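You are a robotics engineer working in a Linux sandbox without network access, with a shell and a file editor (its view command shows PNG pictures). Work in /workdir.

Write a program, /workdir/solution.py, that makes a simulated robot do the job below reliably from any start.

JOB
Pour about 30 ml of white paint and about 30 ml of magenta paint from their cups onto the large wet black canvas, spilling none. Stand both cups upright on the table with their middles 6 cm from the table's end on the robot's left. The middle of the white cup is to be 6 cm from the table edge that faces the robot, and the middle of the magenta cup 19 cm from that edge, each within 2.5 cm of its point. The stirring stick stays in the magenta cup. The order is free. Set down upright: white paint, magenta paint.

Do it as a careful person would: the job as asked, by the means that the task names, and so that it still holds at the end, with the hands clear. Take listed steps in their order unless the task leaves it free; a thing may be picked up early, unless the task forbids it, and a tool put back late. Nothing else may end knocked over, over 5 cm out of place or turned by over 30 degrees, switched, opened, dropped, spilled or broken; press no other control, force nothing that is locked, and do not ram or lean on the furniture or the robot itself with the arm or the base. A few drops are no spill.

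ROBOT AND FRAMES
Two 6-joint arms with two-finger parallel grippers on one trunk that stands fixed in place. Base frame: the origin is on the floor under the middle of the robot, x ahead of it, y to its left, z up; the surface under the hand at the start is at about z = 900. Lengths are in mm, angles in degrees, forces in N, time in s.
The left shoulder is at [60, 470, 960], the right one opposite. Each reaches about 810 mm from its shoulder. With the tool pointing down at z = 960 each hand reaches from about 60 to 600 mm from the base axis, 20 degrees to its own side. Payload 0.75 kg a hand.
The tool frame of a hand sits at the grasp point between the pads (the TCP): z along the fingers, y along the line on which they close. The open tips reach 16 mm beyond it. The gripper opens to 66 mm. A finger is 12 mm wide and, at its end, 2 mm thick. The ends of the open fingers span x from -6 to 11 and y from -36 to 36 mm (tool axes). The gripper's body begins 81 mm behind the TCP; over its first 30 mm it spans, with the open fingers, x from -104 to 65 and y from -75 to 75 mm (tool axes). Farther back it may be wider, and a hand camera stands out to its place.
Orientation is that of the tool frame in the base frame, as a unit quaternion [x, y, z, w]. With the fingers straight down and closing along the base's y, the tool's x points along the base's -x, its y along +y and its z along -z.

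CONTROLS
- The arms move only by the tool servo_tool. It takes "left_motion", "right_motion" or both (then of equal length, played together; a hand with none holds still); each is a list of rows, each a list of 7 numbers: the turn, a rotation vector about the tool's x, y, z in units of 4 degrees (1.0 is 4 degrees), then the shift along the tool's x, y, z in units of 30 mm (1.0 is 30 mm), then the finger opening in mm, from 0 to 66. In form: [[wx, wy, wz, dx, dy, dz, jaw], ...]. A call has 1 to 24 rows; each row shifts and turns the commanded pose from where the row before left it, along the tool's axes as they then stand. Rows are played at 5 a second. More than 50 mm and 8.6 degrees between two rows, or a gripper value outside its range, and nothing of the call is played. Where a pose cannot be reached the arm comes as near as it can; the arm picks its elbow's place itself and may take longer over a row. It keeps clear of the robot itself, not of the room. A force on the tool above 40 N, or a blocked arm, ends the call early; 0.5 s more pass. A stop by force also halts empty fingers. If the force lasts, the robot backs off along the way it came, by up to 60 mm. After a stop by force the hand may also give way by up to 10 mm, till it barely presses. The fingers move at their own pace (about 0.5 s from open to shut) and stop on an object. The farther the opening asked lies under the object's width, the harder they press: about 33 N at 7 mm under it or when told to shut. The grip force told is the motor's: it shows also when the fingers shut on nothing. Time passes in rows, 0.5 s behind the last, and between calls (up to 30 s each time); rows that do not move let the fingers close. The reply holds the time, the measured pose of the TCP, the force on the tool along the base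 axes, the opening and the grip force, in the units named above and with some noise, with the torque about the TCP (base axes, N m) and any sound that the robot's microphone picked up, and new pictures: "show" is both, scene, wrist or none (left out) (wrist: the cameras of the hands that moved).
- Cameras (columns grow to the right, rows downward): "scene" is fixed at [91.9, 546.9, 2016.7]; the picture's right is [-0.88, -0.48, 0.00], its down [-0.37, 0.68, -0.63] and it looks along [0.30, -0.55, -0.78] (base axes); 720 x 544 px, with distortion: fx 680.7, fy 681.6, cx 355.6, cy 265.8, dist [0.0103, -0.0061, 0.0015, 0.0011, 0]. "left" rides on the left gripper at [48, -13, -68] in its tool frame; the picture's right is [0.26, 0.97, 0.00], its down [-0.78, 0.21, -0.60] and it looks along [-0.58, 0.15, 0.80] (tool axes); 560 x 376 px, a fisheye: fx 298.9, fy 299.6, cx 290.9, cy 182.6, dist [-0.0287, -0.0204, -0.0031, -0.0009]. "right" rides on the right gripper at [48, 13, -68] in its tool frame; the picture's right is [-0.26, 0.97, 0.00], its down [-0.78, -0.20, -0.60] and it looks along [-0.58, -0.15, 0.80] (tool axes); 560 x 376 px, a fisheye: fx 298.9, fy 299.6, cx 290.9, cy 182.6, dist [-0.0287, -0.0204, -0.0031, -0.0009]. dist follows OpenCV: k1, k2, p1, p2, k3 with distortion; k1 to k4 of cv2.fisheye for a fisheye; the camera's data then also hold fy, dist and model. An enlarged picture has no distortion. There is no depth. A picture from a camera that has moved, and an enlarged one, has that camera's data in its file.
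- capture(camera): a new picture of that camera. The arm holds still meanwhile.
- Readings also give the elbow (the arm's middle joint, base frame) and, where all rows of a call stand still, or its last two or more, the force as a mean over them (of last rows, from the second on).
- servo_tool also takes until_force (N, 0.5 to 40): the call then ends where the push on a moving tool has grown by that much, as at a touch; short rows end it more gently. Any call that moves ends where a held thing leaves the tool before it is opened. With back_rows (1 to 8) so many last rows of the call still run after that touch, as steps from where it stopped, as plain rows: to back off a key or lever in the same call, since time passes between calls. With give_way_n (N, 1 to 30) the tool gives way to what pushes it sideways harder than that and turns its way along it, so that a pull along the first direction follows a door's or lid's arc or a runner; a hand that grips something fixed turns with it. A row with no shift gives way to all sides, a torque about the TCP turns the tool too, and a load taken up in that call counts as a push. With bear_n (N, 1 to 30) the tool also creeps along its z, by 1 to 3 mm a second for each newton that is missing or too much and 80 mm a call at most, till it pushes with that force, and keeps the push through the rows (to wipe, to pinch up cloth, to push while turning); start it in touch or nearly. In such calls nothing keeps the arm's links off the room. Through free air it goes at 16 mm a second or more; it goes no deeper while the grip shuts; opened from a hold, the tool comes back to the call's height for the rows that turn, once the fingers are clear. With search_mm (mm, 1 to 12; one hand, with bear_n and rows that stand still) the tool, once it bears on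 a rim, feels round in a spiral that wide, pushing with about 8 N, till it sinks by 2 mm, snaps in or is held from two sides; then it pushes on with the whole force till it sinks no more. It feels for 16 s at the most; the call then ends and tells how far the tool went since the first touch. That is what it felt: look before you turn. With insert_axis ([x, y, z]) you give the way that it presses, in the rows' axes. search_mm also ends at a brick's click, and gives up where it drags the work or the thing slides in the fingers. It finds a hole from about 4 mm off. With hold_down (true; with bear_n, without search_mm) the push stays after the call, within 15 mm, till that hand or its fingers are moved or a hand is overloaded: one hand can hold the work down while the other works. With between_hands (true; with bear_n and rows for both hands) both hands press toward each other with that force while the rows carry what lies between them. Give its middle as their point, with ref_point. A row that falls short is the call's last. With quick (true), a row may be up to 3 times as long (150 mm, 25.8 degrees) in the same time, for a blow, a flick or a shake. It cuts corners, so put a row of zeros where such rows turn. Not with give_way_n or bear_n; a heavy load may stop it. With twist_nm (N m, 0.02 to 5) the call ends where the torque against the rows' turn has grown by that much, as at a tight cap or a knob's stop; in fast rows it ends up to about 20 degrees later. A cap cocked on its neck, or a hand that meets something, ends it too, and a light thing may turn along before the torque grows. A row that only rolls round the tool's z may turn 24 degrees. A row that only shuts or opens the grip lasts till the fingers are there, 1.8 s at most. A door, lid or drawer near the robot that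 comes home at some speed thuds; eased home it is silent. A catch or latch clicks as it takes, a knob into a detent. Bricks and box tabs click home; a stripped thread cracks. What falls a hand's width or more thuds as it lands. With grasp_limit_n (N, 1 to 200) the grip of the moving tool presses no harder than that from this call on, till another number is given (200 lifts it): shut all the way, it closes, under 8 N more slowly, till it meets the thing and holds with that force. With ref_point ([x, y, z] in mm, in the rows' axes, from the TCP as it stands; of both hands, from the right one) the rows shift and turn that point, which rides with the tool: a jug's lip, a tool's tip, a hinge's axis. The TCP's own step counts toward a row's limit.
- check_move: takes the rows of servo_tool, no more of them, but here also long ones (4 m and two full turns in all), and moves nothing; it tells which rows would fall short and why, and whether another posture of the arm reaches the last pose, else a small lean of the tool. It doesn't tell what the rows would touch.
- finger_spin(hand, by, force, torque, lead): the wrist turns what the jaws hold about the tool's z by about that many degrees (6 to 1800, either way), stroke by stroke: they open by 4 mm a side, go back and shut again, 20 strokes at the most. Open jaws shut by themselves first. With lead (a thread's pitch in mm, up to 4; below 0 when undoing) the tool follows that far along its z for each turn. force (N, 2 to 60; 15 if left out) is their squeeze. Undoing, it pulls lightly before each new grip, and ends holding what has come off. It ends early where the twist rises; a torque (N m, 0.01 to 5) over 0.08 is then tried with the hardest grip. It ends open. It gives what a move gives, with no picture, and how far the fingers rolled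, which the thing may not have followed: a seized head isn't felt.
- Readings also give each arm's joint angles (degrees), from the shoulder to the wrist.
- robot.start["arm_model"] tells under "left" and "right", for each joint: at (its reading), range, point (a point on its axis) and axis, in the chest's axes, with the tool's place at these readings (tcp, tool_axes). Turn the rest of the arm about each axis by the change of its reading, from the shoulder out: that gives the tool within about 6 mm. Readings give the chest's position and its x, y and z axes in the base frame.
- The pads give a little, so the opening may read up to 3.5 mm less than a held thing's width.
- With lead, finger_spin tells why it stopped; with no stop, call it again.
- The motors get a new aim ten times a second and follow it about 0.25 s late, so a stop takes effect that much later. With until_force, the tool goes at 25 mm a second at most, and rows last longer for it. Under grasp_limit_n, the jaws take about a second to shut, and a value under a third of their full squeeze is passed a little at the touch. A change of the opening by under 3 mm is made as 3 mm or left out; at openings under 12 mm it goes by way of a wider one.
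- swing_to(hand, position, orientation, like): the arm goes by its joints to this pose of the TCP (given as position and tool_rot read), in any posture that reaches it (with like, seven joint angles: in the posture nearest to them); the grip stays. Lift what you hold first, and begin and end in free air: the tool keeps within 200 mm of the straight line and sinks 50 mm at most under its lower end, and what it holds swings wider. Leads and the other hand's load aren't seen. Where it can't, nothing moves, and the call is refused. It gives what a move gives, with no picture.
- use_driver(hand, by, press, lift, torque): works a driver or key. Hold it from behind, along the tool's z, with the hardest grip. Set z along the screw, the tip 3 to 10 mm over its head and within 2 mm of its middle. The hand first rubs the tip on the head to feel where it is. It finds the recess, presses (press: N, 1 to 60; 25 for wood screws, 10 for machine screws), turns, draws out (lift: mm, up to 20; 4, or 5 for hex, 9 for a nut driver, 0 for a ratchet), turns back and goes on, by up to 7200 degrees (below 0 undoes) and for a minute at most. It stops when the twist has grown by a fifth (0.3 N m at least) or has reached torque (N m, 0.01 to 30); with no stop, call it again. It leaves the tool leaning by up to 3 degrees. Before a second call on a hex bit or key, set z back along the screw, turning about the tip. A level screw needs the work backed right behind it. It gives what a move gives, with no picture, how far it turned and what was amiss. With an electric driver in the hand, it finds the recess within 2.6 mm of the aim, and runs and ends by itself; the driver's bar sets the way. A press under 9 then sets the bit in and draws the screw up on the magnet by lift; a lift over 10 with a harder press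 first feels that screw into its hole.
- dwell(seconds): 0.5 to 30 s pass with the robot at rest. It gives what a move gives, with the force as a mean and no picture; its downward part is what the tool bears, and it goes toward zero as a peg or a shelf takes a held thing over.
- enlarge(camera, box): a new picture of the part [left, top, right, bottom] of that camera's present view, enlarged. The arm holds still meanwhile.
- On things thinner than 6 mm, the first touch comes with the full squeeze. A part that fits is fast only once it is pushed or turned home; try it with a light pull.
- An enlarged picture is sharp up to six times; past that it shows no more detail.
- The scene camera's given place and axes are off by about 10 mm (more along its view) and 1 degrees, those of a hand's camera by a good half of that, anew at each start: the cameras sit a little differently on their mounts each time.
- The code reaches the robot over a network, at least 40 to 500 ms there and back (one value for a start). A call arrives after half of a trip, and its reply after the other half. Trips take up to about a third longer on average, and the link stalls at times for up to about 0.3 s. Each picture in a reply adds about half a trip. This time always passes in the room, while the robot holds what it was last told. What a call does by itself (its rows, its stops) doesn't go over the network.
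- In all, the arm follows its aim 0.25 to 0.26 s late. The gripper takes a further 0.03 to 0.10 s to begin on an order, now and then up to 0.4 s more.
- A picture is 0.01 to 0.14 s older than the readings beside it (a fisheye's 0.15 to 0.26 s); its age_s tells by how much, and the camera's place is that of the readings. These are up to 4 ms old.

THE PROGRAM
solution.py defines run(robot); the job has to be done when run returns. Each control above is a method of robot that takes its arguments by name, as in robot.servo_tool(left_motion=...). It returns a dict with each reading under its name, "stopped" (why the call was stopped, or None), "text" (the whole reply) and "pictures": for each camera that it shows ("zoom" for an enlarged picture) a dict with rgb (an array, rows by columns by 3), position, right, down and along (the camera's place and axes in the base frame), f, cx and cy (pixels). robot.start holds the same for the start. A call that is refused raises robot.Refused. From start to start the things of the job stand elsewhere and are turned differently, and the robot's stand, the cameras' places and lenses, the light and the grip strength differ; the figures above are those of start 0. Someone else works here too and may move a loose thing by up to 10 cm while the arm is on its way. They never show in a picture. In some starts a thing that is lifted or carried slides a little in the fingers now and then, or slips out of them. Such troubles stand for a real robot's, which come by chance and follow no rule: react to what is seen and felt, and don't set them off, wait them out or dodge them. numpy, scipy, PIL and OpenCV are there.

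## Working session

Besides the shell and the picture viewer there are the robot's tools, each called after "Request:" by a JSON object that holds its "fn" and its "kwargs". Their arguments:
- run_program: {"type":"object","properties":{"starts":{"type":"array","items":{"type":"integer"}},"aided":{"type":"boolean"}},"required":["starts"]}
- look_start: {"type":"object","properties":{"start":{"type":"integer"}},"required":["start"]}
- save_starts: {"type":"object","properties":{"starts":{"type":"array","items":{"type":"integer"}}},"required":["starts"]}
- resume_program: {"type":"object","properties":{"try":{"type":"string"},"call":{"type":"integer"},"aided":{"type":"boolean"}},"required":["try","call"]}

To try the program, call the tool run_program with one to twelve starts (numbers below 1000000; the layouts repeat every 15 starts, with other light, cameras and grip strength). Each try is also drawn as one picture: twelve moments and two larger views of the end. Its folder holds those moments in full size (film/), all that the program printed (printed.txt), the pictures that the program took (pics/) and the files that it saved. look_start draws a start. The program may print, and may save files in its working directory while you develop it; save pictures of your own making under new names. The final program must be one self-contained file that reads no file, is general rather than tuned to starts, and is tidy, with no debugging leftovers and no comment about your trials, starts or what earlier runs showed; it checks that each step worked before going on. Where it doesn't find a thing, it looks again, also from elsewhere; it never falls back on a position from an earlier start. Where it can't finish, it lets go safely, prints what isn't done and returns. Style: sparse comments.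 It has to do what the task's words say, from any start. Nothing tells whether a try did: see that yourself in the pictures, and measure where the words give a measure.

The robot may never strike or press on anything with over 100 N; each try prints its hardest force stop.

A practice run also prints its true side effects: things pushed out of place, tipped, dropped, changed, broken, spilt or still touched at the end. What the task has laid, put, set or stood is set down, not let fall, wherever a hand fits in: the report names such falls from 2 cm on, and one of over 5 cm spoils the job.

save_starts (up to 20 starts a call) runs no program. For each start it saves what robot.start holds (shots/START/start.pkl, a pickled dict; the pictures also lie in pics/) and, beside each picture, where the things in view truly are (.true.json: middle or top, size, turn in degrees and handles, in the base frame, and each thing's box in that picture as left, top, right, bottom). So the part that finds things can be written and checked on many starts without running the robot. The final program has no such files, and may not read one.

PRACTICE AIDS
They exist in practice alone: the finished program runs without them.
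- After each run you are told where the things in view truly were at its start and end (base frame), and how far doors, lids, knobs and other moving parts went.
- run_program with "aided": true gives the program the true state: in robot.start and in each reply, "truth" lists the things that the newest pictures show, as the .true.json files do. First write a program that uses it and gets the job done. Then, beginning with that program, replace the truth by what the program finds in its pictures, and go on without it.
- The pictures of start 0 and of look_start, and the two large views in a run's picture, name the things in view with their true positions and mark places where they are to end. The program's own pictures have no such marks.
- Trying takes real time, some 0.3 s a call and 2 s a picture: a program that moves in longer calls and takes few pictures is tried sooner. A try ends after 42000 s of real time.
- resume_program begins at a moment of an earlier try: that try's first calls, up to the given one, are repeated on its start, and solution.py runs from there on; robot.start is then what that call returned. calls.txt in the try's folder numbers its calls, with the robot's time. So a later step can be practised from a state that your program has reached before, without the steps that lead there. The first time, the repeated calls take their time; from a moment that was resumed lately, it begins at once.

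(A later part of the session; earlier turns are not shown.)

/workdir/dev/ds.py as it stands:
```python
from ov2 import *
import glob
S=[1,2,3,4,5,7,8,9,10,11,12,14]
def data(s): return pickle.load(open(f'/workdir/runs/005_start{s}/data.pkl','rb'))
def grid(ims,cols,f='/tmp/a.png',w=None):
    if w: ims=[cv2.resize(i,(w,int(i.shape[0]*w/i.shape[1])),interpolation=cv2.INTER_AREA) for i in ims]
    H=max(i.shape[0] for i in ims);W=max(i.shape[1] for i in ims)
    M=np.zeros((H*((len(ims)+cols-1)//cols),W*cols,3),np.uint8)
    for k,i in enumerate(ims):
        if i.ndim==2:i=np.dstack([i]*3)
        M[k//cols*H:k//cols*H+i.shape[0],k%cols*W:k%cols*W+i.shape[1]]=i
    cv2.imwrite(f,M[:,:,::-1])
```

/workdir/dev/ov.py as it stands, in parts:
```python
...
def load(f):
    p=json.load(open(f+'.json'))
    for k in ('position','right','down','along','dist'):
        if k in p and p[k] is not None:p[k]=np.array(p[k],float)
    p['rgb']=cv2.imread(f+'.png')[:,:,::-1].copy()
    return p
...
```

```bash
cd /workdir/dev; cat src/b_scene.py; cat t_scene.py
```

```text
# ---------------------------------------------------------------- table and canvas

def table_edges(eye, corner, length=450.0):
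    """The table's left end and its near edge, each with the underside's edge if that shows."""
    sides = [([length, 0, 0], [8, 0, 0], 40, eye[1] > corner[1]), ([0, -6, 0], [0, -125, 0], 24, eye[0] < corner[0])]
    edges = []
    for a, b, n, side_shows in sides:
        top = segment(a, b, n)
        edges.append(joined(top, placed(top, np.eye(3), -TABLE_THICK * UP)) if side_shows else top)
    return edges


def guess_corner(view):
    """Where the table's two edges meet in the scene picture, and their turn."""
    coarse = view.blurred(2.0)
    best = (-1.0, None)
    for x, y in lattice(np.arange(200, 451, 50), np.arange(75, 426, 50)):
        places = lattice(x + spread(24, 6), y + spread(24, 6), [TABLE_Z])
        for yaw in (-2, 0, 2):
            score = np.prod([coarse.match(placed(edge, turn(UP, yaw), places), 1, 0.15)
                             for edge in table_edges(view.eye, (x, y), 700)], axis=0)
            if score.max() > best[0]:
                best = (score.max(), (places[score.argmax()], yaw))
    return best[1]


class Canvas:
    """The canvas's top. Its near end sags where its feet stand off the table."""

    def __init__(self, x, y, yaw, sag=0.0, lean=0.0):
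        self.middle = np.array([x, y, CANVAS_Z - np.radians(sag) * CANVAS_SIZE[0] / 2])
        self.axes = turn([lean, -sag, 0]) @ turn(UP, yaw)

    def margin(self, points):
        flat = (np.asarray(points)[..., :2] - self.middle[:2]) @ self.axes[:2, :2]
        return (CANVAS_SIZE / 2 - np.abs(flat)).min(axis=-1)

    def height(self, point):
        return self.middle[2] - (point - self.middle)[:2] @ self.axes[:2, 2]

    def silhouette(self, eye):
        corners = np.array([[1, 1], [-1, 1], [-1, -1], [1, -1], [1, 1]]) * CANVAS_SIZE / 2
        eye = (eye - self.middle) @ self.axes
        sides = []
        for a, b in zip(corners, corners[1:]):
            out = (a + b) / 2
            z = -CANVAS_THICK if eye[:2] @ out > out @ out else 0.0
            sides.append(segment(at_height(a + 0.04 * (b - a), z), at_height(b + 0.04 * (a - b), z), 40))
        return placed(joined(*sides), self.axes, self.middle)


def guess_canvas(view, corner):
    """Where a dark rectangle of the canvas's size lies on the bright table."""
    step, band = 6.0, 40.0
    dark = (view.colour.mean(axis=2) < 0.3).astype(np.float32) - 0.5
    chart, places = view.from_above(dark * view.usable, at_height(corner + [350, -480, 0], CANVAS_Z - 10), 780, step)
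    cells = spread(420, step)
    around = lattice(cells, cells)
    best = (-np.inf, None)
    for yaw in np.arange(-45, 135, 3):
        margin = Canvas(0, 0, yaw).margin(around).reshape(len(cells), -1)
        pattern = np.select([margin > band, margin > 0, margin > -band], [0.3, 1.0, -1.0]).astype(np.float32)
        score = cv2.matchTemplate(chart, pattern, cv2.TM_CCORR)
        i, j = np.array(np.unravel_index(score.argmax(), score.shape)) + len(cells) // 2
        if score.max() > best[0]:
            best = (score.max(), np.array([*places[i, j, :2], yaw]))
    return best[1]


def read_scene(picture):
    """The table's near left corner and the canvas, or None."""
    view = View(picture)
    corner, yaw = guess_corner(view)
    view = view.moved(turn(UP, -yaw), corner)
    edges = table_edges(view.eye, corner, 1100) + [segment([0, -750, 0], [0, -1350, 0], 30)]
    edges = [placed(edge, np.eye(3), corner) for edge in edges]

    def camera(p):
        return view.moved(turn(p[:3]), corner, p[3:6])

    def table(p):
        return [(camera(p), edge, 1) for edge in edges]

    def both(p):
        return table(p) + [(camera(p), Canvas(*p[6:]).silhouette(view.eye), -1)]

    scatter = np.array([1, 1, 1.5, 15, 15, 15, 50, 50, 10, 0.7, 0.7])
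    square = align(table, np.zeros(6), scatter[:6], [6, 4, 2])
    coarse = camera(square).blurred(1.5)
    guess = guess_canvas(coarse, corner)
    shifts = lattice(spread(36, 3), spread(36, 3), [0])
    fits = []
    for sag in (0.0, 3.3):
        tries = [(turned, coarse.match(placed(Canvas(*guess + [0, 0, turned], sag).silhouette(view.eye),
                                              np.eye(3), shifts), -1, 0.1)) for turned in spread(4, 1)]
        turned, score = max(tries, key=lambda t: t[1].max())
        canvas = [*guess + shifts[score.argmax()] + [0, 0, turned], sag, 0]
        fits.append(align(both, [*square, *canvas], scatter, [6, 4, 3, 2], np.r_[np.zeros(6), canvas]))
    scores = [[seen.match(outline, sign, 0.06) for seen, outline, sign in both(p)] for p in fits]
    best = np.argmax([score[-1] for score in scores])
    read_scene.last = fits, scores, both(fits[best])
    if min(scores[best][:2]) < 0.25 or scores[best][-1] < 0.3:
        return None
    return corner, Canvas(*fits[best][6:])


import sys,time;from ds import *
exec(open('src/a_core.py').read()+open('src/b_scene.py').read())
ims=[]
L=[(s,pickle.load(open(f'/workdir/shots/{s}/start.pkl','rb'))['pictures']['scene']) for s in range(20)]
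for s,p in L:
    T=truth(s);tb=T['island top']['centre'];c0=np.array([tb[0]-591,tb[1]+729,900])
    t=time.time();c,cv=read_scene(p);t1=time.time()
    tc=T['large wet canvas'];tv=Canvas(*tc['centre'][:2],tc['yaw'])
    def nl(cv):
        C=np.array([[1,1,0],[-1,1,0],[-1,-1,0],[1,-1,0]])*[305,233,0]@cv.axes.T+cv.middle;return C[np.argmax(-C[:,0]+C[:,1])]
    e=nl(cv)-c-(nl(tv)-c0);P=nl(tv)+[220,-100,0]
    f,sc,m=read_scene.last
    print(s,'corner err',(c-c0)[:2],'near-left err',e[:2],'margin err',round(cv.margin(P-c0+c)-tv.margin(P)),f[0][9:],f[1][9:],np.round(sc[0],2).tolist(),round(sc[1][-1],2),tc['tilt'],f'{t1-t:.1f}s')
    im=p['rgb'].copy()
    for v,o,_ in m:
        for u in v.project(o[0]):cv2.circle(im,(int(u[0]*16),int(u[1]*16)),24,(0,255,0),-1,cv2.LINE_AA,4)
    ims.append(im)
pickle.dump(ims,open('/tmp/ims.pkl','wb'))
```

```bash
cd /workdir/dev; cat lib0.py; cat p8.py; cat cal2.py; cat cal3.py; cat cal4.py
```

```text
import numpy as np, cv2, pickle
from scipy.spatial.transform import Rotation as Rot, Slerp
np.set_printoptions(precision=1,suppress=True,linewidth=200)

def side_R(heading,pitch):
    h,p=np.radians([heading,pitch])
    z=np.array([np.cos(h)*np.cos(p),np.sin(h)*np.cos(p),-np.sin(p)])
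    x=np.array([np.cos(h)*np.sin(p),np.sin(h)*np.sin(p),np.cos(p)])
    return np.c_[x,np.cross(z,x),z]

def project(pic,P):
    P=np.atleast_2d(P)-pic['position']
    c=np.c_[P@pic['right'],P@pic['down'],P@pic['along']]
    x,y=c[:,0]/c[:,2],c[:,1]/c[:,2]
    d=pic.get('dist')
    if pic.get('model')=='fisheye':
        r=np.hypot(c[:,0],c[:,1])+1e-9;t=np.arctan2(r,c[:,2])
        td=t*(1+d[0]*t**2+d[1]*t**4+d[2]*t**6+d[3]*t**8)
        x,y=c[:,0]/r*td,c[:,1]/r*td
    elif d is not None:
        r2=x*x+y*y;k=1+d[0]*r2+d[1]*r2*r2+d[4]*r2**3
        x,y=x*k+2*d[2]*x*y+d[3]*(r2+2*x*x),y*k+d[2]*(r2+2*y*y)+2*d[3]*x*y
    return np.c_[pic['f']*x+pic['cx'],pic.get('fy',pic['f'])*y+pic['cy']]

class Arm:
    def __init__(s,robot,side='left'):
        s.r=robot;s.side=side;s.take(robot.start);s.cp,s.cR=s.p.copy(),s.R.copy();s.jaw=66.;s.log=[]
        s.scene=robot.start['pictures'].get('scene') if robot.start.get('pictures') else None
    def take(s,o):
        s.o=o;s.p=np.array(o[s.side+'_position'],float);s.R=Rot.from_quat(o[s.side+'_tool_rot']).as_matrix()
    def play(s,poses,jaw=None,**kw):
        if jaw is not None:s.jaw=jaw
        rows=[]
        for p,R in poses:
            rows.append([*(np.degrees(Rot.from_matrix(s.cR.T@R).as_rotvec())/4).tolist(),*(s.cR.T@(p-s.cp)/30).tolist(),float(s.jaw)])
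            s.cp,s.cR=np.array(p,float),R
        show=kw.pop('show',None)
        for i in range(0,len(rows),24):
            k=dict(kw)
            if show and i+24>=len(rows):k['show']=show
            s.take(s.r.servo_tool(**{s.side+'_motion':rows[i:i+24]},**k))
            if s.o['stopped']:print('STOP',s.o['stopped']);break
        return s.o
    def go(s,p,R=None,mm=30,deg=6,hold=0,**kw):
        p=np.array(p,float);R=s.cR if R is None else R
        w=Rot.from_matrix(s.cR.T@R).as_rotvec()
        n=int(max(1,np.ceil(np.linalg.norm(p-s.cp)/mm),np.ceil(np.degrees(np.linalg.norm(w))/deg)))
        poses=[(s.cp+(p-s.cp)*k/n,s.cR@Rot.from_rotvec(w*k/n).as_matrix()) for k in range(1,n+1)]
        return s.play(poses+[poses[-1]]*hold,**kw)
    def tell(s,tag):
        print(tag,'t',s.o['clock'],'p',s.p,'err',s.p-s.cp,'rot',np.degrees(Rot.from_matrix(s.R@s.cR.T).as_rotvec()),'F',s.o[s.side+'_force'],'w',s.o[s.side+'_width'],s.o[s.side+'_grasp_force'],'q',s.o[s.side+'_joint angles'])
    def zoom(s,P,mm):
        u=project(s.scene,P)[0];h=mm*s.scene['f']/np.linalg.norm(np.array(P)-s.scene['position'])
        b=[int(max(0,u[0]-h)),int(max(0,u[1]-h)),int(min(720,u[0]+h)),int(min(544,u[1]+h))]
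        return s.r.enlarge(camera='scene',box=b)

def thing(o,name):
    t=o['truth']
    t=t['things'] if isinstance(t,dict) else t
    for x in t:
        if x['name']==name:return x
def Rz(d): return Rot.from_euler('z',d,degrees=True).as_matrix()
MODE='slow'
def run(robot):
    a=Arm(robot);b=Arm(robot,'right');D={}
    lip=np.array([540.,-20]);rr,hh=36,94
    R0=side_R(-68,15);hd=Rz(-68)[:,0]
    d=np.cross(hd,[0,0,1]);ax=np.cross([0,0,1],d)
    lip_off=d*rr+[0,0,hh-47]-hd*4
    def pose(th):
        T=Rot.from_rotvec(ax*np.radians(th)).as_matrix()
        p=np.array([*lip,0])-T@lip_off;p[2]=1080
        return p,T@R0
    if robot.start['clock']<1:
        a.go([420,400,1160],side_R(-80,80))
        b.go([400,-400,1160],side_R(80,80));b.go([lip[0]-10,lip[1]-150,1130],side_R(85,22),hold=2);b.go([lip[0]-10,lip[1]-150,1095],hold=2);b.tell('right')
        w=np.array(thing(robot.start,'magenta paint cup')['centre'])
        a.go([w[0]-50,w[1]+150,1040],R0)
        g=np.array([w[0],w[1],947.])+hd*4
        a.go(g-hd*100,R0,hold=1)
        a.go(g,mm=12,hold=2);a.tell('at')
        a.go(a.cp,jaw=0,grasp_limit_n=4,hold=8,show='wrist');a.tell('shut')
        a.go(a.cp+[0,0,190],mm=15,hold=2,show='wrist');a.tell('up');print(thing(a.o,'magenta paint cup'))
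        a.go(pose(0)[0]+[0,0,40],mm=20);a.go(*pose(0));a.go(*pose(25),deg=4);a.go(*pose(45),deg=3,hold=3);a.tell('over')
    else:
        a.cp,a.cR=pose(45);a.jaw=0
    L=[]
    def snap(th):
        o=robot.capture(camera='right');pic=o['pictures']['right']
        u=project(pic,[lip[0]+25,lip[1]+5,1030])[0];h=95
        z=robot.enlarge(camera='right',box=[int(u[0]-h),int(max(0,u[1]-h)),int(u[0]+h),int(max(0,u[1]-h)+2*h)])['pictures']['zoom']
        L.append(dict(pic=pic,zoom=z,t=a.o['clock'],R=a.R,R0=R0,cup=thing(o,'magenta paint cup'),p=a.p,th=th))
    snap(45)
    for th in list(range(52,65))+[64]*3:
        a.go(*pose(th),deg=2,hold=8);snap(th)
    a.tell('end');print(L[-1]['cup'])
    for th in (55,40,40,0,0,0):
        a.go(*pose(th),deg=6,hold=5);snap(th)
    a.go(a.cp+[0,0,60]);a.go([480,180,1135]+hd*4,mm=20)
    a.go([480,180,945]+hd*4,mm=10,hold=2);a.tell('down')
    a.go(a.cp,jaw=66,hold=3)
    a.go(a.cp-hd*70,mm=15)
    c=np.array([480,180,900.])
    a.go(c-hd*140+[0,0,60],side_R(-68,0),hold=3,show='wrist');pic=a.o['pictures']['left']
    u=project(pic,c+[0,0,48])[0];h=115
    D['m1']=robot.enlarge(camera='left',box=[int(u[0]-h),int(max(0,u[1]-h)),int(u[0]+h),int(u[1]+h)])['pictures']['zoom']
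    D['end']=a.zoom([500,100,950],170)['pictures']['zoom'];D['L']=L
    pickle.dump(D,open('data.pkl','wb'))
from ds import *
from v_core import *
def cup_lines(eye,c,rb,rt,R,h,level=None):
    c=at_height(c,900);d=eye-c;dist=np.hypot(*d[:2]);a0=np.arctan2(d[1],d[0])
    ph=np.arccos((rb+(rt-rb)*d[2]/h)/dist)
    def pt(a,z): 
        r=rb+(rt-rb)*z/h
        return c+np.array([r*np.cos(a),r*np.sin(a),z])
    def arc(z,r,n,f=.85):
        a=a0+np.linspace(-ph,ph,n)*f;o=np.c_[np.cos(a),np.sin(a),0*a]
        return c+o*r+UP*z,np.cross(UP,o)
    if level is not None:return arc(level,rb+(rt-rb)*level/h-.3,30,.7)
    return joined(segment(pt(a0+ph,5),pt(a0+ph,h-8),25),segment(pt(a0-ph,5),pt(a0-ph,h-8),25),arc(0,rb-.7,20),ring(c+UP*(h-1),R,40))
def show(v,o,im,col=(0,255,0)):
    for u in v.project(o[0]): cv2.circle(im,(int(u[0]*16),int(u[1]*16)),14,col,-1,cv2.LINE_AA,4)
if __name__=='__main__':
    D=pickle.load(open('/workdir/runs/008_start0/data.pkl','rb'));ims=[]
    for k,c,rb,rt,R,h in [('w0',(415,203),22,31.5,33,96),('w1',(351,179),22,31.5,33,96),('m0',(559,166),24,34.5,36,94),('m1',(480,188),24,34.5,36,94)]:
        v=View(D[k][1]);C=at_height(c,948)
        best=max(((v.moved(shift=np.array([x,y,z])),(x,y,z)) for x in range(-6,7) for y in range(-8,9,2) for z in range(-6,7)),key=lambda m:(lambda e:(e/(e+.03)).mean())(m[0].edge(*m[0].trace(cup_lines(m[0].eye,c,rb,rt,R,h)))))
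        def model(p):
            u=v.moved(turn(p[:3]),C,p[3:6]);return [(u,cup_lines(u.eye,c,p[6],p[7],R,h),0)]
        p=align(model,[0,0,0,*best[1],rb,rt],lambda p:np.r_[p[:3]/1,p[3:6]/5],[8,5,3,3])
        u,o,_=model(p)[0];im=u.rgb.copy();show(u,o,im)
        zs=np.arange(15,70,.1)
        e=np.array([u.edge(*u.trace(cup_lines(u.eye,c,p[6],p[7],R,h,z))).mean() for z in zs]);z=zs[e.argmax()]
        show(u,cup_lines(u.eye,c,p[6],p[7],R,h,z),im,(0,255,255));ims.append(im)
        print(k,p,'level',z,e.max()/np.median(e))
    grid(ims,4,w=420)
    for k in('wpud','mpud'):
        im=ortho(D[k][1],(520,-60),952,110,.25).astype(int)
        print(k,'all',(im[...,0]>150).sum()/16,'mag',((im[...,0]-im[...,1])>110).sum()/16)
from cal2 import *
def fit(pic,c,rb,rt,R,h):
    v=View(pic);C=at_height(c,948);d=C-v.eye;d[2]=0;d/=np.linalg.norm(d);s=np.cross(UP,d)
    g=[(a,b,z) for a in range(-30,31,2) for b in (-15,-8,0,8,15) for z in range(-26,27,2)]
    def sc(u):
        e=u.edge(*u.trace(cup_lines(u.eye,c,rb,rt,R,h)));return (e/(e+.03)).mean()
    v2=View(dict(pic,rgb=cv2.GaussianBlur(pic['rgb'],(0,0),2.5)));v2.gx*=2.5;v2.gy*=2.5
    cand=sorted(g,key=lambda m:-sc(v2.moved(shift=m[0]*s+m[1]*d+m[2]*UP)))[:6]
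    def model(p):
        u=v.moved(turn(p[:3]),C,p[3:6]);return [(u,cup_lines(u.eye,c,rb,rt,R,h),0)]
    ps=[align(model,[0,0,0,*(m[0]*s+m[1]*d+m[2]*UP)],lambda p:np.r_[p[:3]/3,p[3:6]/15],[14,10,6,4,3]) for m in cand]
    p=max(ps,key=lambda p:sc(model(p)[0][0]))
    return model(p)[0][0],p,sc(model(p)[0][0])
def unwrap(u,c,rb,rt,h):
    d=u.eye-at_height(c,900);a=np.arctan2(d[1],d[0])+np.radians(np.linspace(-65,65,200));z=np.arange(90,0,-.2)
    A,Z=np.meshgrid(a,z);r=rb+(rt-rb)*Z/h-.3
    P=np.stack([c[0]+r*np.cos(A),c[1]+r*np.sin(A),900+Z],-1)
    return u.sample(u.rgb.astype(np.float32),u.project(P)),z
if __name__=='__main__':
    ims=[];out={}
    for s in (1,2,7,9,10):
        D=pickle.load(open(f'/workdir/runs/009_start{s}/data.pkl','rb'))
        for k in('w0','w1','m0','m1'):
            rb,rt,R,h=(22.2,31.9,33,96) if k[0]=='w' else (23.5,35,36,94)
            c=thing({'truth':D[k][3]},'white paint cup' if k[0]=='w' else 'magenta paint cup')['centre'][:2]
            u,p,q=fit(D[k][1],c,rb,rt,R,h);im,z=unwrap(u,c,rb,rt,h);out[s,k]=im
            g=np.log(im+8);g=cv2.GaussianBlur(g,(0,0),2);dz=np.median(np.gradient(g[...,1],axis=0),axis=1)*100
            sel=(z>12)&(z<62);lv=z[sel][np.argmax(np.abs(dz[sel]))]
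            print(s,k,p,round(q,2),'level',round(lv,1),np.abs(dz[sel]).max().round(2))
            im=np.clip(128+(g-cv2.GaussianBlur(g,(0,0),25))*600,0,255).astype(np.uint8).copy()
            for zz in range(10,90,10):cv2.putText(im,str(zz),(0,int((90-zz)*5)+4),0,.35,(0,0,0))
            y=int((90-lv)*5);cv2.line(im,(180,y),(200,y),(0,255,0),1);ims.append(im)
    grid(ims,10);pickle.dump(out,open('/tmp/unw.pkl','wb'))
from ds import *
def cap(th,rb,rt,h,z0=1.5):
    z=np.linspace(z0,h,200);r=rb+(rt-rb)*z/h
    x=rt-(h-z)/np.tan(np.radians(th))*-1*-1
    x=np.clip((rt-(h-z)/np.tan(np.radians(th)))/r,-1,1)
    return np.trapz(r*r*(np.arccos(x)-x*np.sqrt(1-x*x)),z)/1000
def vol(l,rb,rt,h,z0=1.5):
    z=np.linspace(z0,l,100);return np.trapz(np.pi*(rb+(rt-rb)*z/h)**2,z)/1000
if not hasattr(np,'trapz'):np.trapz=np.trapezoid
from scipy.optimize import brentq
SH={'w':(21.7,31.4,96),'m':(23,34.5,94)}
LV={(1,'w'):(39,23.5),(1,'m'):(53.3,41.3),(2,'w'):(41.7,26.5),(2,'m'):(44.2,16.7),(7,'w'):(47,37.2),(7,'m'):(52.8,43.2),(9,'w'):(48.8,33.2),(9,'m'):(45.5,34),(10,'w'):(41,24),(10,'m'):(49.7,34.6)}
if __name__=='__main__':
  for (s,k),(a,b) in LV.items():
    D=pickle.load(open(f'/workdir/runs/009_start{s}/data.pkl','rb'));lip=D[k+'lip']
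    va,vb=vol(a,*SH[k]),vol(b,*SH[k]);ta,tb=[brentq(lambda t:cap(t,*SH[k])-v,20,88) for v in(va,vb)]
    A=[]
    for pic in (D[k+'pud'][1],D['end']):
        im=ortho(pic,lip,952,110,.5).astype(float)
        m=(im.min(2)>.55*np.percentile(im.min(2),95)) if k=='w' else (im[...,0]-im[...,1]>60)&(im[...,2]>im[...,1])
        m=cv2.morphologyEx(m.astype(np.uint8),cv2.MORPH_CLOSE,np.ones((5,5)));m=cv2.morphologyEx(m,cv2.MORPH_OPEN,np.ones((15,15)))
        n,l,st,ce=cv2.connectedComponentsWithStats(m);i=min(range(1,n),key=lambda i:np.hypot(*(ce[i]-220))) if n>1 else 0
        A.append(int(st[i,4]/4))
    L=D[k+'pour'];seq=[]
    for l in L:
        th=np.degrees(np.arccos((l['R']@l['R0'].T)[2,2]))
        im=ortho(l['pic'],lip,952,120,1.).astype(float);im0=ortho(L[0]['pic'],lip,952,120,1.).astype(float)
        m=(im.min(2)>130)&(im0.min(2)<130) if k=='w' else (im[...,0]-im[...,1]>70)&(im0[...,0]-im0[...,1]<70)
        m=cv2.morphologyEx(m.astype(np.uint8),cv2.MORPH_OPEN,np.ones((7,7)));n,_,st,ce=cv2.connectedComponentsWithStats(m)
        ar=max([0]+[st[i,4] for i in range(1,n) if np.hypot(*(ce[i]-120))<80])
        seq.append(f"{th:.1f}/{l['cup']['tilt'] if l['cup'] else '-'}:{ar}")
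    print(s,k,f'V {va:.0f}->{vb:.0f} = {va-vb:.1f} ml; static tilt {ta:.1f}->{tb:.1f}; scene area',A,f'thick {(va-vb)*1000/A[0]:.2f}');print('     ',' '.join(seq[3:]))
```

```bash
cd /workdir/dev; cat ds.py; cat fin2.py; cat he1.py; cat kin.py; cat reach.py
```

```text
from ov2 import *
import glob
S=[1,2,3,4,5,7,8,9,10,11,12,14]
def data(s): return pickle.load(open(f'/workdir/runs/005_start{s}/data.pkl','rb'))
def grid(ims,cols,f='/tmp/a.png',w=None):
    if w: ims=[cv2.resize(i,(w,int(i.shape[0]*w/i.shape[1])),interpolation=cv2.INTER_AREA) for i in ims]
    H=max(i.shape[0] for i in ims);W=max(i.shape[1] for i in ims)
    M=np.zeros((H*((len(ims)+cols-1)//cols),W*cols,3),np.uint8)
    for k,i in enumerate(ims):
        if i.ndim==2:i=np.dstack([i]*3)
        M[k//cols*H:k//cols*H+i.shape[0],k%cols*W:k%cols*W+i.shape[1]]=i
    cv2.imwrite(f,M[:,:,::-1])
from ds import *
from v_core import *
def toolview(e):
    pic=dict(e['pic']);R=e['R']
    pic['position']=np.array([48,-13,-68.])
    for k in('right','down','along'):pic[k]=R.T@np.array(pic[k])
    return pic
def mean_view(D,keys):
    pic=toolview(D['s1']);pic['rgb']=np.mean([D[k]['pic']['rgb'] for k in keys],axis=0);return View(pic)
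M0=np.array([4.7,34.,16, -4.7,33,16, -15.5,33,-54, 16.9,52.9,-37.5, 19.7,33,-41.8, .7,33,-5,13.1,33,-47.2,4.7,33,16])
def outline(M):
    P=M.reshape(-1,3);o=[]
    for s in(-1,1):
        Q=P*[1,s,1]
        def seg(a,b,n,t0=.05,t1=.95):return segment(Q[a]+(Q[b]-Q[a])*t0,Q[a]+(Q[b]-Q[a])*t1,n)
        o+=[seg(7,1,8,.15,.85),seg(1,2,25),seg(0,3,25,.03,.9),seg(7,4,14,.1,.9),seg(5,6,10,.2,.9)]
    return joined(*o)
if __name__=='__main__':
    V={s:mean_view(data(s),('s1','s2','s3','w1','w2','w3','m1','m2','m3')) for s in S};P={}
    o=outline(M0);g=np.array(np.meshgrid(*[np.arange(-10,10.1,1)]*3)).reshape(3,-1).T
    for s,v in V.items():
        e=v.edge(*v.trace((o[0][None]-g[:,None],o[1][None])));sc=(e/(e+.03)).mean(1);t=g[sc.argmax()]
        P[s]=align(lambda p:[(v.moved(turn(p[:3]),v.eye,p[3:6]),o,0)],[0,0,0,*t],lambda p:np.r_[p[:3]/.5,p[3:]/5],[8,5,3])
    M=M0.copy();fs=np.zeros(len(S))
    def cam(s,p,k):
        u=V[s].moved(turn(p[:3]),V[s].eye,p[3:6]);u.focal=u.focal*(1+k[0]/100);u.centre=u.centre+k[1:];return u
    K=np.zeros((len(S),3))
    for it in range(3):
        marks={s:cam(s,P[s],K[i]).snap(outline(M),3) for i,s in enumerate(S)}
        def f(x):
            M=x[:24];o=outline(M);r=[(M-M0)/8,[(M[5]-16)*5,(M[23]-16)*5,(M[2]-16)*5,(M[4]-33)*10,(M[22]-33)*10]]
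            for i,s in enumerate(S):
                p=x[24+9*i:33+9*i];uv,n,w=marks[s];d=((cam(s,p,p[6:]).project(o[0])-uv)*n).sum(1)*w
                r+=[d/np.sqrt(np.sqrt(1+d*d*4)),p[:3]/.5,p[3:6]/4,p[6:]/[.5,2,2]]
            return np.concatenate(r)
        r=least_squares(f,np.r_[M,np.concatenate([np.r_[P[s],K[i]] for i,s in enumerate(S)])],max_nfev=12);M=r.x[:24]
        for i,s in enumerate(S):P[s]=r.x[24+9*i:30+9*i];K[i]=r.x[30+9*i:33+9*i]
        print(np.sqrt((r.fun**2).mean()),M.reshape(-1,3).tolist() if 0 else np.round(M,1).tolist())
    ims=[]
    for i,s in enumerate(S):
        print(s,P[s],K[i]);u=cam(s,P[s],K[i]);im=np.clip(V[s].rgb/V[s].bright*300,0,255).astype(np.uint8)
        for q in u.project(outline(M)[0]):cv2.circle(im,(int(q[0]*16),int(q[1]*16)),12,(0,255,0),-1,cv2.LINE_AA,4)
        ims.append(im[80:])
    grid(ims,3);pickle.dump((M,P),open('fin.pkl','wb'))
from cal2 import *
from fin2 import outline
import kin
M,MP=pickle.load(open('fin.pkl','rb'))
CUP={'white paint cup':(22.2,31.9,33,96),'magenta paint cup':(23.5,35,36,94)}
def handview(e,mount):
    pic=dict(e['pic']);R=e['R'];pic['position']=e['p']+R@[48,-13,-68.]
    v=View(pic);v=v.moved(turn(R@mount[:3]),v.eye,R@mount[3:6])
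    P=M.reshape(-1,3)
    for s in(-1,1):
        q=np.array([P[1],P[7],P[0],P[3],[30,62,-45],[30,70,-70],[-60,60,-70],[-40,39,-62],P[2]])*[1,s,1]
        q=np.concatenate([np.linspace(a,b,8) for a,b in zip(q,np.roll(q,-1,0))])
        u=v.project(e['p']+q@R.T).astype(np.int32);cv2.fillPoly(v.usable,[u],0);cv2.polylines(v.usable,[u],True,0,9)
    return v
def table(c):
    c=at_height(c,900)
    return joined(segment(c+[10,0,0],c+[500,0,0],50),segment(c+[10,0,-38],c+[500,0,-38],50),segment(c+[0,-5,0],c+[0,-130,0],25))
def scene(u,T,c):
    return [(u,table(c),0)]+[(u,cup_lines(u.eye,T[n]['centre'],*CUP[n]),0) for n in CUP]
def score(m):
    e=np.concatenate([v.edge(*v.trace(o)) for v,o,_ in m]);return (e/(e+.03)).mean()
if __name__=='__main__':
    out={};ims=[];rng=np.random.default_rng(0)
    for s in S:
        D=data(s);T=truth(s);tb=T['island top']['centre'];c=(tb[0]-591,tb[1]+729);p=None
        for k in('s2','s1','s3','w1','w2','m1','m2'):
            e=D[k];v=handview(e,MP[s]);W=e['p']-e['R'][:,2]*200
            mod=lambda p:scene(v.moved(turn(p[:3]),W,p[3:]),T,c)
            pri=lambda p:np.r_[p[:3]/5,p[3:]/20]
            if p is None:
                vb=handview(dict(e,pic=dict(e['pic'],rgb=cv2.GaussianBlur(e['pic']['rgb'],(0,0),3))),MP[s]);vb.gx*=3;vb.gy*=3
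                cand=rng.normal(size=(2500,6))*[3,3,3,8,8,8]
                cand=sorted(cand,key=lambda p:-score(scene(vb.moved(turn(p[:3]),W,p[3:]),T,c)))[:8]
                p=max([align(mod,q,pri,[14,10,6,4,3]) for q in cand],key=lambda p:score(mod(p)))
            else:p=max([align(mod,p0,pri,r) for r in([14,10,6,4,3],[7,5,4,3])],key=lambda p:score(mod(p)))
            if k=='s2':p0=p
            tcp=W+turn(p[:3])@(e['p']-W)+p[3:]
            out[s,k]=(e['q'],e['p'],e['R'],tcp,turn(p[:3])@e['R'])
            print(s,k,'rot',p[:3],'dTCP',tcp-e['p'],round(score(mod(p)),2))
            if k in('s2','w2'):
                im=np.clip(v.rgb/v.bright*230*(.6+.4*v.usable[...,None]),0,255).astype(np.uint8)
                for u,o,_ in mod(p):show(u,o,im)
                ims.append(im[:260,60:500])
    grid(ims,4);pickle.dump(out,open('he1.pkl','wb'))
import numpy as np, pickle
from scipy.spatial.transform import Rotation as Rot
from scipy.optimize import least_squares
d=pickle.load(open('/workdir/shots/0/start.pkl','rb'))
def fk(q,side='left',pts=False):
    m=d['arm_model'][side]
    R=np.eye(3);t=np.zeros(3);P=[]
    for i in range(7):
        a=np.array(m['axis'][i]);p=np.array(m['point'][i])
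        P.append(R@p+t+[0,0,960])
        if np.linalg.norm(a)<.5: continue
        Ri=Rot.from_rotvec(a/np.linalg.norm(a)*np.radians(q[i]-m['at'][i])).as_matrix()
        t=t+R@(p-Ri@p);R=R@Ri
    out=(R@np.array(m['tcp'])+t+[0,0,960],R@np.array(m['tool_axes']).T)
    return out+(P,) if pts else out
def ik(p,R,q0,side='left'):
    m=d['arm_model'][side]
    idx=[0,1,3,4,5,6]
    lo=np.array(m['range'])[idx,0];hi=np.array(m['range'])[idx,1]
    def f(x):
        q=np.zeros(7);q[idx]=x
        pp,RR=fk(q,side)
        return np.r_[pp-p,200*Rot.from_matrix(RR@R.T).as_rotvec()]
    s=least_squares(f,np.clip(np.array(q0,float)[idx],lo+1e-3,hi-1e-3),bounds=(lo,hi))
    q=np.zeros(7);q[idx]=s.x
    return q,np.linalg.norm(s.fun)
def side_R(heading,pitch,up):
    h,p=np.radians([heading,pitch])
    z=np.array([np.cos(h)*np.cos(p),np.sin(h)*np.cos(p),-np.sin(p)])
    u=np.array([np.cos(h)*np.sin(p),np.sin(h)*np.sin(p),np.cos(p)])
    x=u if up else -u
    return np.c_[x,np.cross(z,x),z]
if __name__=='__main__':
    np.set_printoptions(precision=0,suppress=True)
    rng=np.random.default_rng(0)
    for name,p in [('w',[415,203,950]),('m',[559,116,950]),('m2',[609,216,950]),('gw',[350,180,950]),('pour',[450,0,1030])]:
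      for h in (-90,-65,-45):
        for up in (0,1):
            sols=[]
            for k in range(12):
                q,e=ik(np.array(p,float),side_R(h,10,up),[20,20,0,70,rng.uniform(-170,170),rng.uniform(-90,90),rng.uniform(-170,170)])
                if e<2 and not any(np.abs(q-s).max()<3 for s in sols): sols.append(q)
            print(name,h,'up' if up else 'down',sols)
from kin import *
import lib0
np.set_printoptions(precision=0,suppress=True,linewidth=200)
m=d['arm_model']['left'];print(m['range'])
def pose(lip,h,pitch,th,z=1075):
    R0=lib0.side_R(h,pitch);hd=lib0.Rz(h)[:,0];dd=np.cross(hd,[0,0,1]);T=Rot.from_rotvec(hd*np.radians(th)).as_matrix()
    p=np.array([*lip,0])-T@(dd*35+[0,0,46]-hd*4);p[2]=z;return p,T@R0
for lip in [(370,-140),(470,-140),(500,-110),(530,-110),(590,-70),(450,0),(560,0)]:
    rad=np.degrees(np.arctan2(lip[1]-470,lip[0]-60));print(lip,'dist',round(np.hypot(lip[0]-60,lip[1]-470)),'radial',round(rad))
    for dh in(-30,-20,-10,0,15,30):
        q=[30,30,0,80,80 if dh<=0 else -60,30,90 if dh<=0 else -130];out=[]
        for th in(0,25,50,75):
            q,e=ik(*pose(lip,rad+dh,15,th),q);out.append(f'{q[[3,4,5,6]]}'+('' if e<1 else f'!{e:.0f}'))
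        print('   ',dh,' '.join(out))
```

View /workdir/start0/pics/000_scene.png

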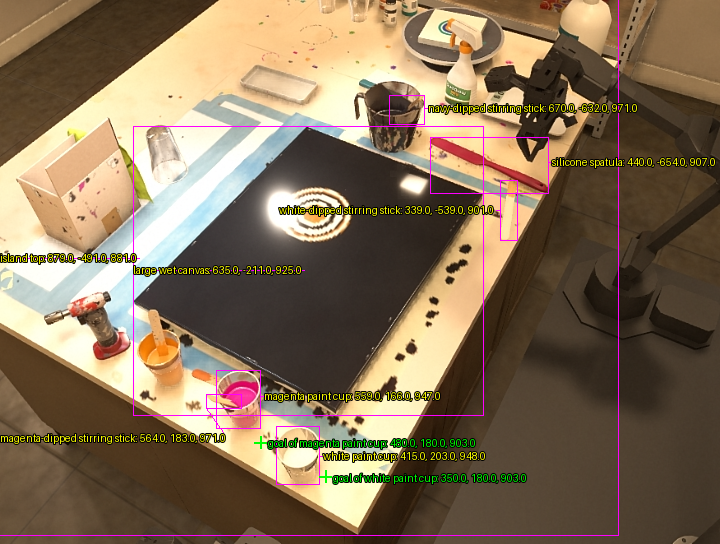

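```bash
cd /workdir/dev; cat > /tmp/v.py <<'E'
import sys;sys.path.insert(0,'/workdir/dev')
from ds import *
np.set_printoptions(precision=1,suppress=True,linewidth=200)
ims=[]
for s in (1,4,9):
    D=data(s)
    for k in ('s1','s2','s3','w1','w2','w3','m1','m2','m3'):
        e=D[k];ims.append(e['pic']['rgb'])
        if s==1:
            R=e['R'];print(k,e['p'],'head',np.degrees(np.arctan2(R[1,2],R[0,2])).round(),'pitch',np.degrees(-np.arcsin(R[2,2])).round(),e['q'])
grid(ims,6,w=330)
E
python /tmp/v.py; cat p4.py | head -50; ls /workdir/runs
```

```text
s1 [ 469.4  303.  1201.5] head -90.0 pitch 43.0 [2.8, 13.3, 0.0, 57.4, 48.4, 101.0, 106.3]
s2 [ 472.5  341.  1124.1] head -91.0 pitch 22.0 [-7.7, 12.1, 0.0, 85.7, 66.6, 94.6, 80.9]
s3 [ 469.  380. 1053.] head -90.0 pitch 9.0 [-14.7, 19.9, 0.0, 97.7, 75.3, 99.1, 59.9]
w1 [448.  272.7 987.4] head -90.0 pitch 10.0 [0.1, 20.6, 0.0, 110.3, 82.2, 83.2, 49.2]
w2 [448.3 211.4 951.1] head -90.0 pitch 5.0 [8.7, 28.6, 0.0, 110.1, 92.9, 80.5, 41.6]
w3 [447.7 184.4 938.2] head -90.0 pitch 11.0 [12.9, 28.6, 0.0, 108.7, 92.0, 73.9, 44.6]
m1 [558.4 263.6 984.7] head -90.0 pitch 10.0 [1.2, 38.3, 0.0, 79.1, 81.2, 84.4, 63.3]
m2 [558.  207.1 950.6] head -90.0 pitch 5.0 [7.3, 44.2, 0.0, 79.1, 89.4, 81.1, 57.5]
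m3 [558.7 178.7 942. ] head -90.0 pitch 10.0 [10.7, 44.2, 0.0, 77.1, 86.5, 75.7, 60.7]
def Rz(d): return Rot.from_euler('z',d,degrees=True).as_matrix()
def run(robot):
    a=Arm(robot);b=Arm(robot,'right');D={'truth':robot.start['truth'],'scene':robot.start['pictures']['scene']}
    def snap(arm,tag):
        o=arm.o;D[tag]=dict(pic=o['pictures'][arm.side],p=arm.p,R=arm.R,q=o[arm.side+'_joint angles'],truth=o['truth'],w=o[arm.side+'_width'])
    w=np.array(thing(robot.start,'white paint cup')['centre']);m=np.array(thing(robot.start,'magenta paint cup')['centre'])
    D['zoom']=a.zoom((w+m)/2-[60,0,0],230)['pictures']['zoom']
    a.go([420,420,1170],side_R(-90,80),mm=40,deg=8)
    a.go([470,300,1200],side_R(-90,42),hold=3,show='wrist',mm=40,deg=8);snap(a,'s1')
    a.go([470,340,1130],side_R(-90,22),hold=3,show='wrist');snap(a,'s2')
    a.go([470,380,1050],side_R(-90,8),hold=3,show='wrist');snap(a,'s3')
    for n,c in (('w',w),('m',m)):
        a.go([c[0],c[1]+150,985],side_R(-90,10),hold=3,show='wrist');snap(a,n+'1')
        a.go([c[0],c[1]+90,950],side_R(-90,5),hold=3,show='wrist');snap(a,n+'2')
        a.go([c[0],c[1]+62,946],side_R(-90,10),hold=3,show='wrist');snap(a,n+'3')
        a.go([c[0],c[1]+130,960])
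    R0=b.cR.copy()
    b.go([430,-260,1220],Rz(70)@R0@Rot.from_euler('y',-5,degrees=True).as_matrix(),hold=3,show='wrist',mm=40,deg=8);snap(b,'r1')
    b.go([450,-230,1180],Rz(70)@R0@Rot.from_euler('y',-20,degrees=True).as_matrix(),hold=3,show='wrist',jaw=0);snap(b,'r2')
    pickle.dump(D,open('data.pkl','wb'))
002_start0
003_start0
004_start0
005_start1
005_start10
005_start11
005_start12
005_start14
005_start2
005_start3
005_start4
005_start5
005_start7
005_start8
005_start9
006_start0
007_start0
008_start0
009_start1
009_start10
009_start2
009_start4
009_start7
009_start9
010_start0
011_start0
```

View /tmp/a.png

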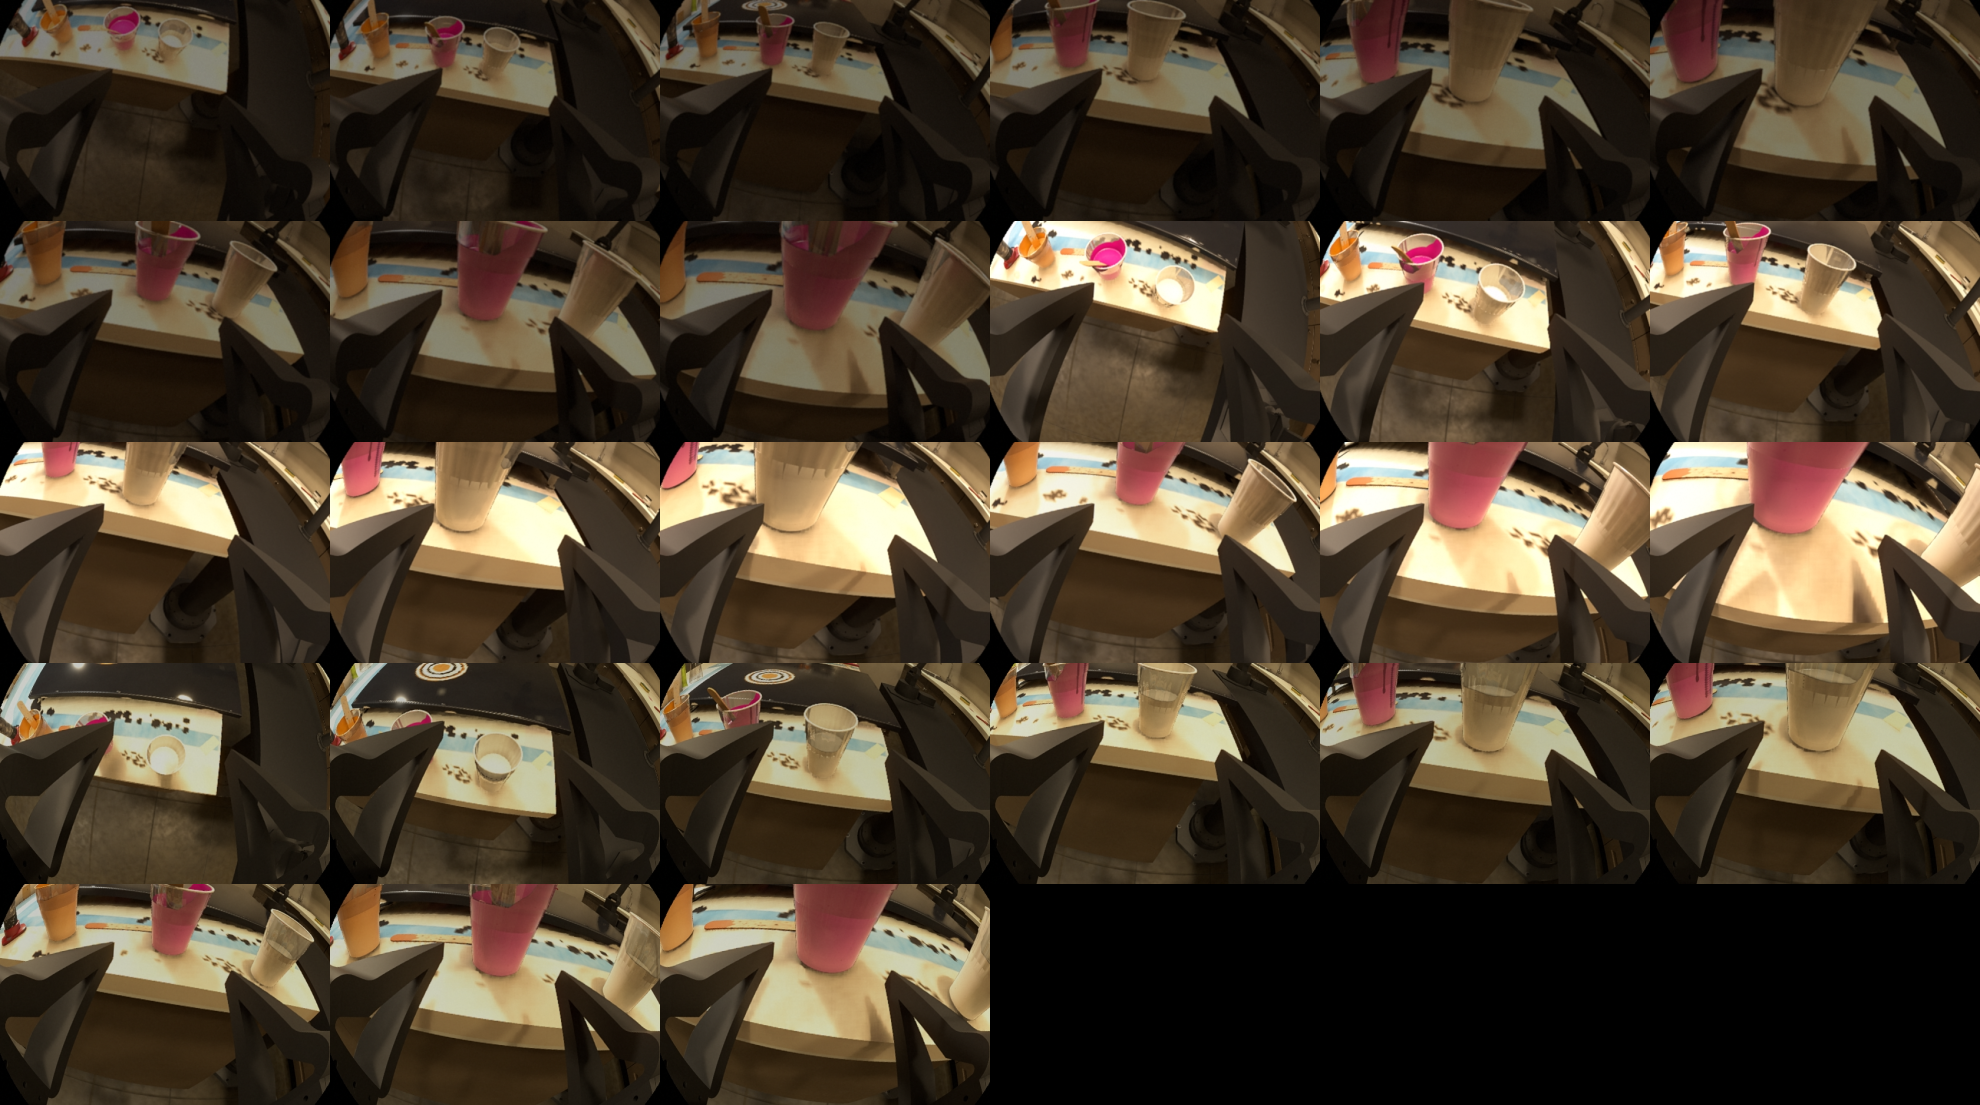

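```bash
cd /workdir/dev; python - <<'E'
import pickle,numpy as np
d=pickle.load(open('/workdir/shots/0/start.pkl','rb'))
print([k for k in d])
for k,v in d['arm_model']['left'].items():print(k,v)
print({k:v for k,v in d['pictures']['left'].items() if k!='rgb'})
for s in range(20):
    e=pickle.load(open(f'/workdir/shots/{s}/start.pkl','rb'));print(e['chest position'],end=' ')
E
ls /workdir/runs/011_start0 /workdir/runs/011_start0/pics | head -30; head -c 1500 /workdir/runs/011_start0/calls.txt; grep -h STOP /workdir/runs/*/printed.txt | head
```

```text
['stopped', 'text', 'clock', 'left_position', 'left_tool_rot', 'left_force', 'left_torque', 'left_width', 'left_grasp_force', 'left_joint angles', 'left_elbow', 'right_position', 'right_tool_rot', 'right_force', 'right_torque', 'right_width', 'right_grasp_force', 'right_joint angles', 'right_elbow', 'chest position', 'chest axes', 'pictures', 'arm_model']
at [0.0, -19.22, 0.0, 90.75, 0.04, 108.91, 0.07]
range [[-175.0, 175.0], [-104.0, 70.0], [0.0, 0.0], [2.0, 178.0], [-175.0, 175.0], [-105.0, 126.0], [-175.0, 175.0]]
point [[60.0, 470.0, -48.0], [60.0, 470.0, 0.0], [60.0, 470.0, 0.0], [17.5, 470.0, 302.9], [207.2, 470.0, 366.2], [302.1, 470.0, 397.9], [301.2, 469.9, 293.2]]
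axis [[0.0, 0.0, -1.0], [0.0, 1.0, 0.0], [0.0, 0.0, 0.0], [0.0, 1.0, 0.0], [-0.9485, 0.0, -0.3167], [0.0002, 1.0, -0.0006], [0.0078, 0.0006, 1.0]]
slides [False, False, False, False, False, False, False]
tcp [300.6, 469.9, 198.2]
tool_axes [[-1.0, -0.0018, 0.007], [-0.0018, 1.0, -0.0006], [-0.007, -0.0006, -1.0]]
{'position': array([ 252.4,  456.7, 1226.9]), 'right': array([-0.2577,  0.9662,  0.002 ]), 'down': array([0.7789, 0.2066, 0.5921]), 'along': array([ 0.5717,  0.1542, -0.8059]), 'f': 298.9, 'cx': 290.9, 'cy': 182.6, 'fy': 299.6, 'dist': array([-0.0287, -0.0204, -0.0031, -0.0009]), 'model': 'fisheye', 'age_s': 0.209}
[0.2, -0.0, 959.9] [0.1, -0.0, 960.3] [0.1, -0.1, 960.0] [0.0, 0.2, 960.0] [-0.0, -0.2, 960.0] [-0.2, -0.0, 960.0] [-0.0, 0.2, 960.1] [-0.1, -0.1, 960.0] [0.0, 0.0, 959.9] [0.1, -0.1, 960.0] [-0.1, 0.1, 960.1] [0.1, -0.0, 960.0] [0.0, -0.0, 960.2] [-0.0, -0.0, 960.0] [-0.2, 0.1, 959.9] [-0.1, 0.1, 960.0] [0.0, 0.0, 960.0] [-0.0, -0.2, 960.1] [0.1, 0.1, 960.0] [0.1, 0.0, 959.9] /workdir/runs/011_start0:
calls.txt
data.pkl
film
film.png
pics
printed.txt
solution.py

/workdir/runs/011_start0/pics:
000_left.json
000_left.png
000_right.json
000_right.png
000_scene.json
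000_scene.png
010_left.json
010_left.png
012_left.json
012_left.png
019_right.json
019_right.png
020_zoom.json
020_zoom.png
022_right.json
022_right.png
023_zoom.json
023_zoom.png
026_right.json
026_right.png
1 4.0 s servo_tool
2 7.9 s servo_tool
3 10.9 s servo_tool
4 12.2 s servo_tool
5 15.0 s servo_tool
6 16.6 s servo_tool
7 19.3 s servo_tool
8 22.3 s servo_tool
9 25.8 s servo_tool
10 28.3 s servo_tool
11 29.3 s servo_tool
12 31.2 s servo_tool
13 33.8 s servo_tool
14 33.8 s capture
15 33.9 s enlarge
16 36.9 s servo_tool
17 36.9 s capture
18 37.0 s enlarge
19 39.4 s servo_tool
20 39.5 s capture
21 39.5 s enlarge
22 41.9 s servo_tool
23 42.0 s capture
24 42.0 s enlarge
25 44.4 s servo_tool
26 44.5 s capture
27 44.5 s enlarge
28 46.9 s servo_tool
29 47.0 s capture
30 47.1 s enlarge
31 49.5 s servo_tool
32 49.5 s capture
33 49.6 s enlarge
34 52.0 s servo_tool
35 52.0 s capture
36 52.1 s enlarge
37 54.5 s servo_tool
38 54.5 s capture
39 54.6 s enlarge
40 57.0 s servo_tool
41 57.0 s capture
42 57.1 s enlarge
43 59.5 s servo_tool
44 59.5 s capture
45 59.6 s enlarge
46 62.0 s servo_tool
47 62.0 s capture
48 62.1 s enlarge
49 64.5 s servo_tool
50 64.5 s capture
51 64.6 s enlarge
52 67.0 s servo_tool
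53 67.0 s capture
54 67.1 s enlarge
55 69.5 s servo_tool
56 69.5 s capture
57 69.6 s enlarge
58 72.0 s servo_tool
59 72.0 s capture
60 72.1 s enlarge
61 74.5 s servo_tool
62 74.6 s capture
63 74.6 s enlarge
64 76.6 s servo_tool
65 76.7 s capture
66 76.7 s enlarge
67 78.9 s servo_tool
68 79.0 s capture
69 79.0 s enlarge
70 80.8 s servo_tool
71 80.9 s capture
72 80.9 s enlarge
73 83.9 s servo_tool
74 84.0 s capture
75 84.0 s enlarge
76 85.8 s servo_tool
77 85.9 s capture
78 85.9 s enlarge
79 87STOP stopped in row 13 (left hand): the force on the tool passed its limit at 46 N (the readings are from after the stop); the commanded pose is now the measured one
STOP stopped in row 10 (right hand): the force on the tool passed its limit at 40 N (the readings are from after the stop); the commanded pose is now the measured one
STOP stopped in row 3 (left hand): the force on the tool passed its limit at 42 N (the readings are from after the stop); the commanded pose is now the measured one
```

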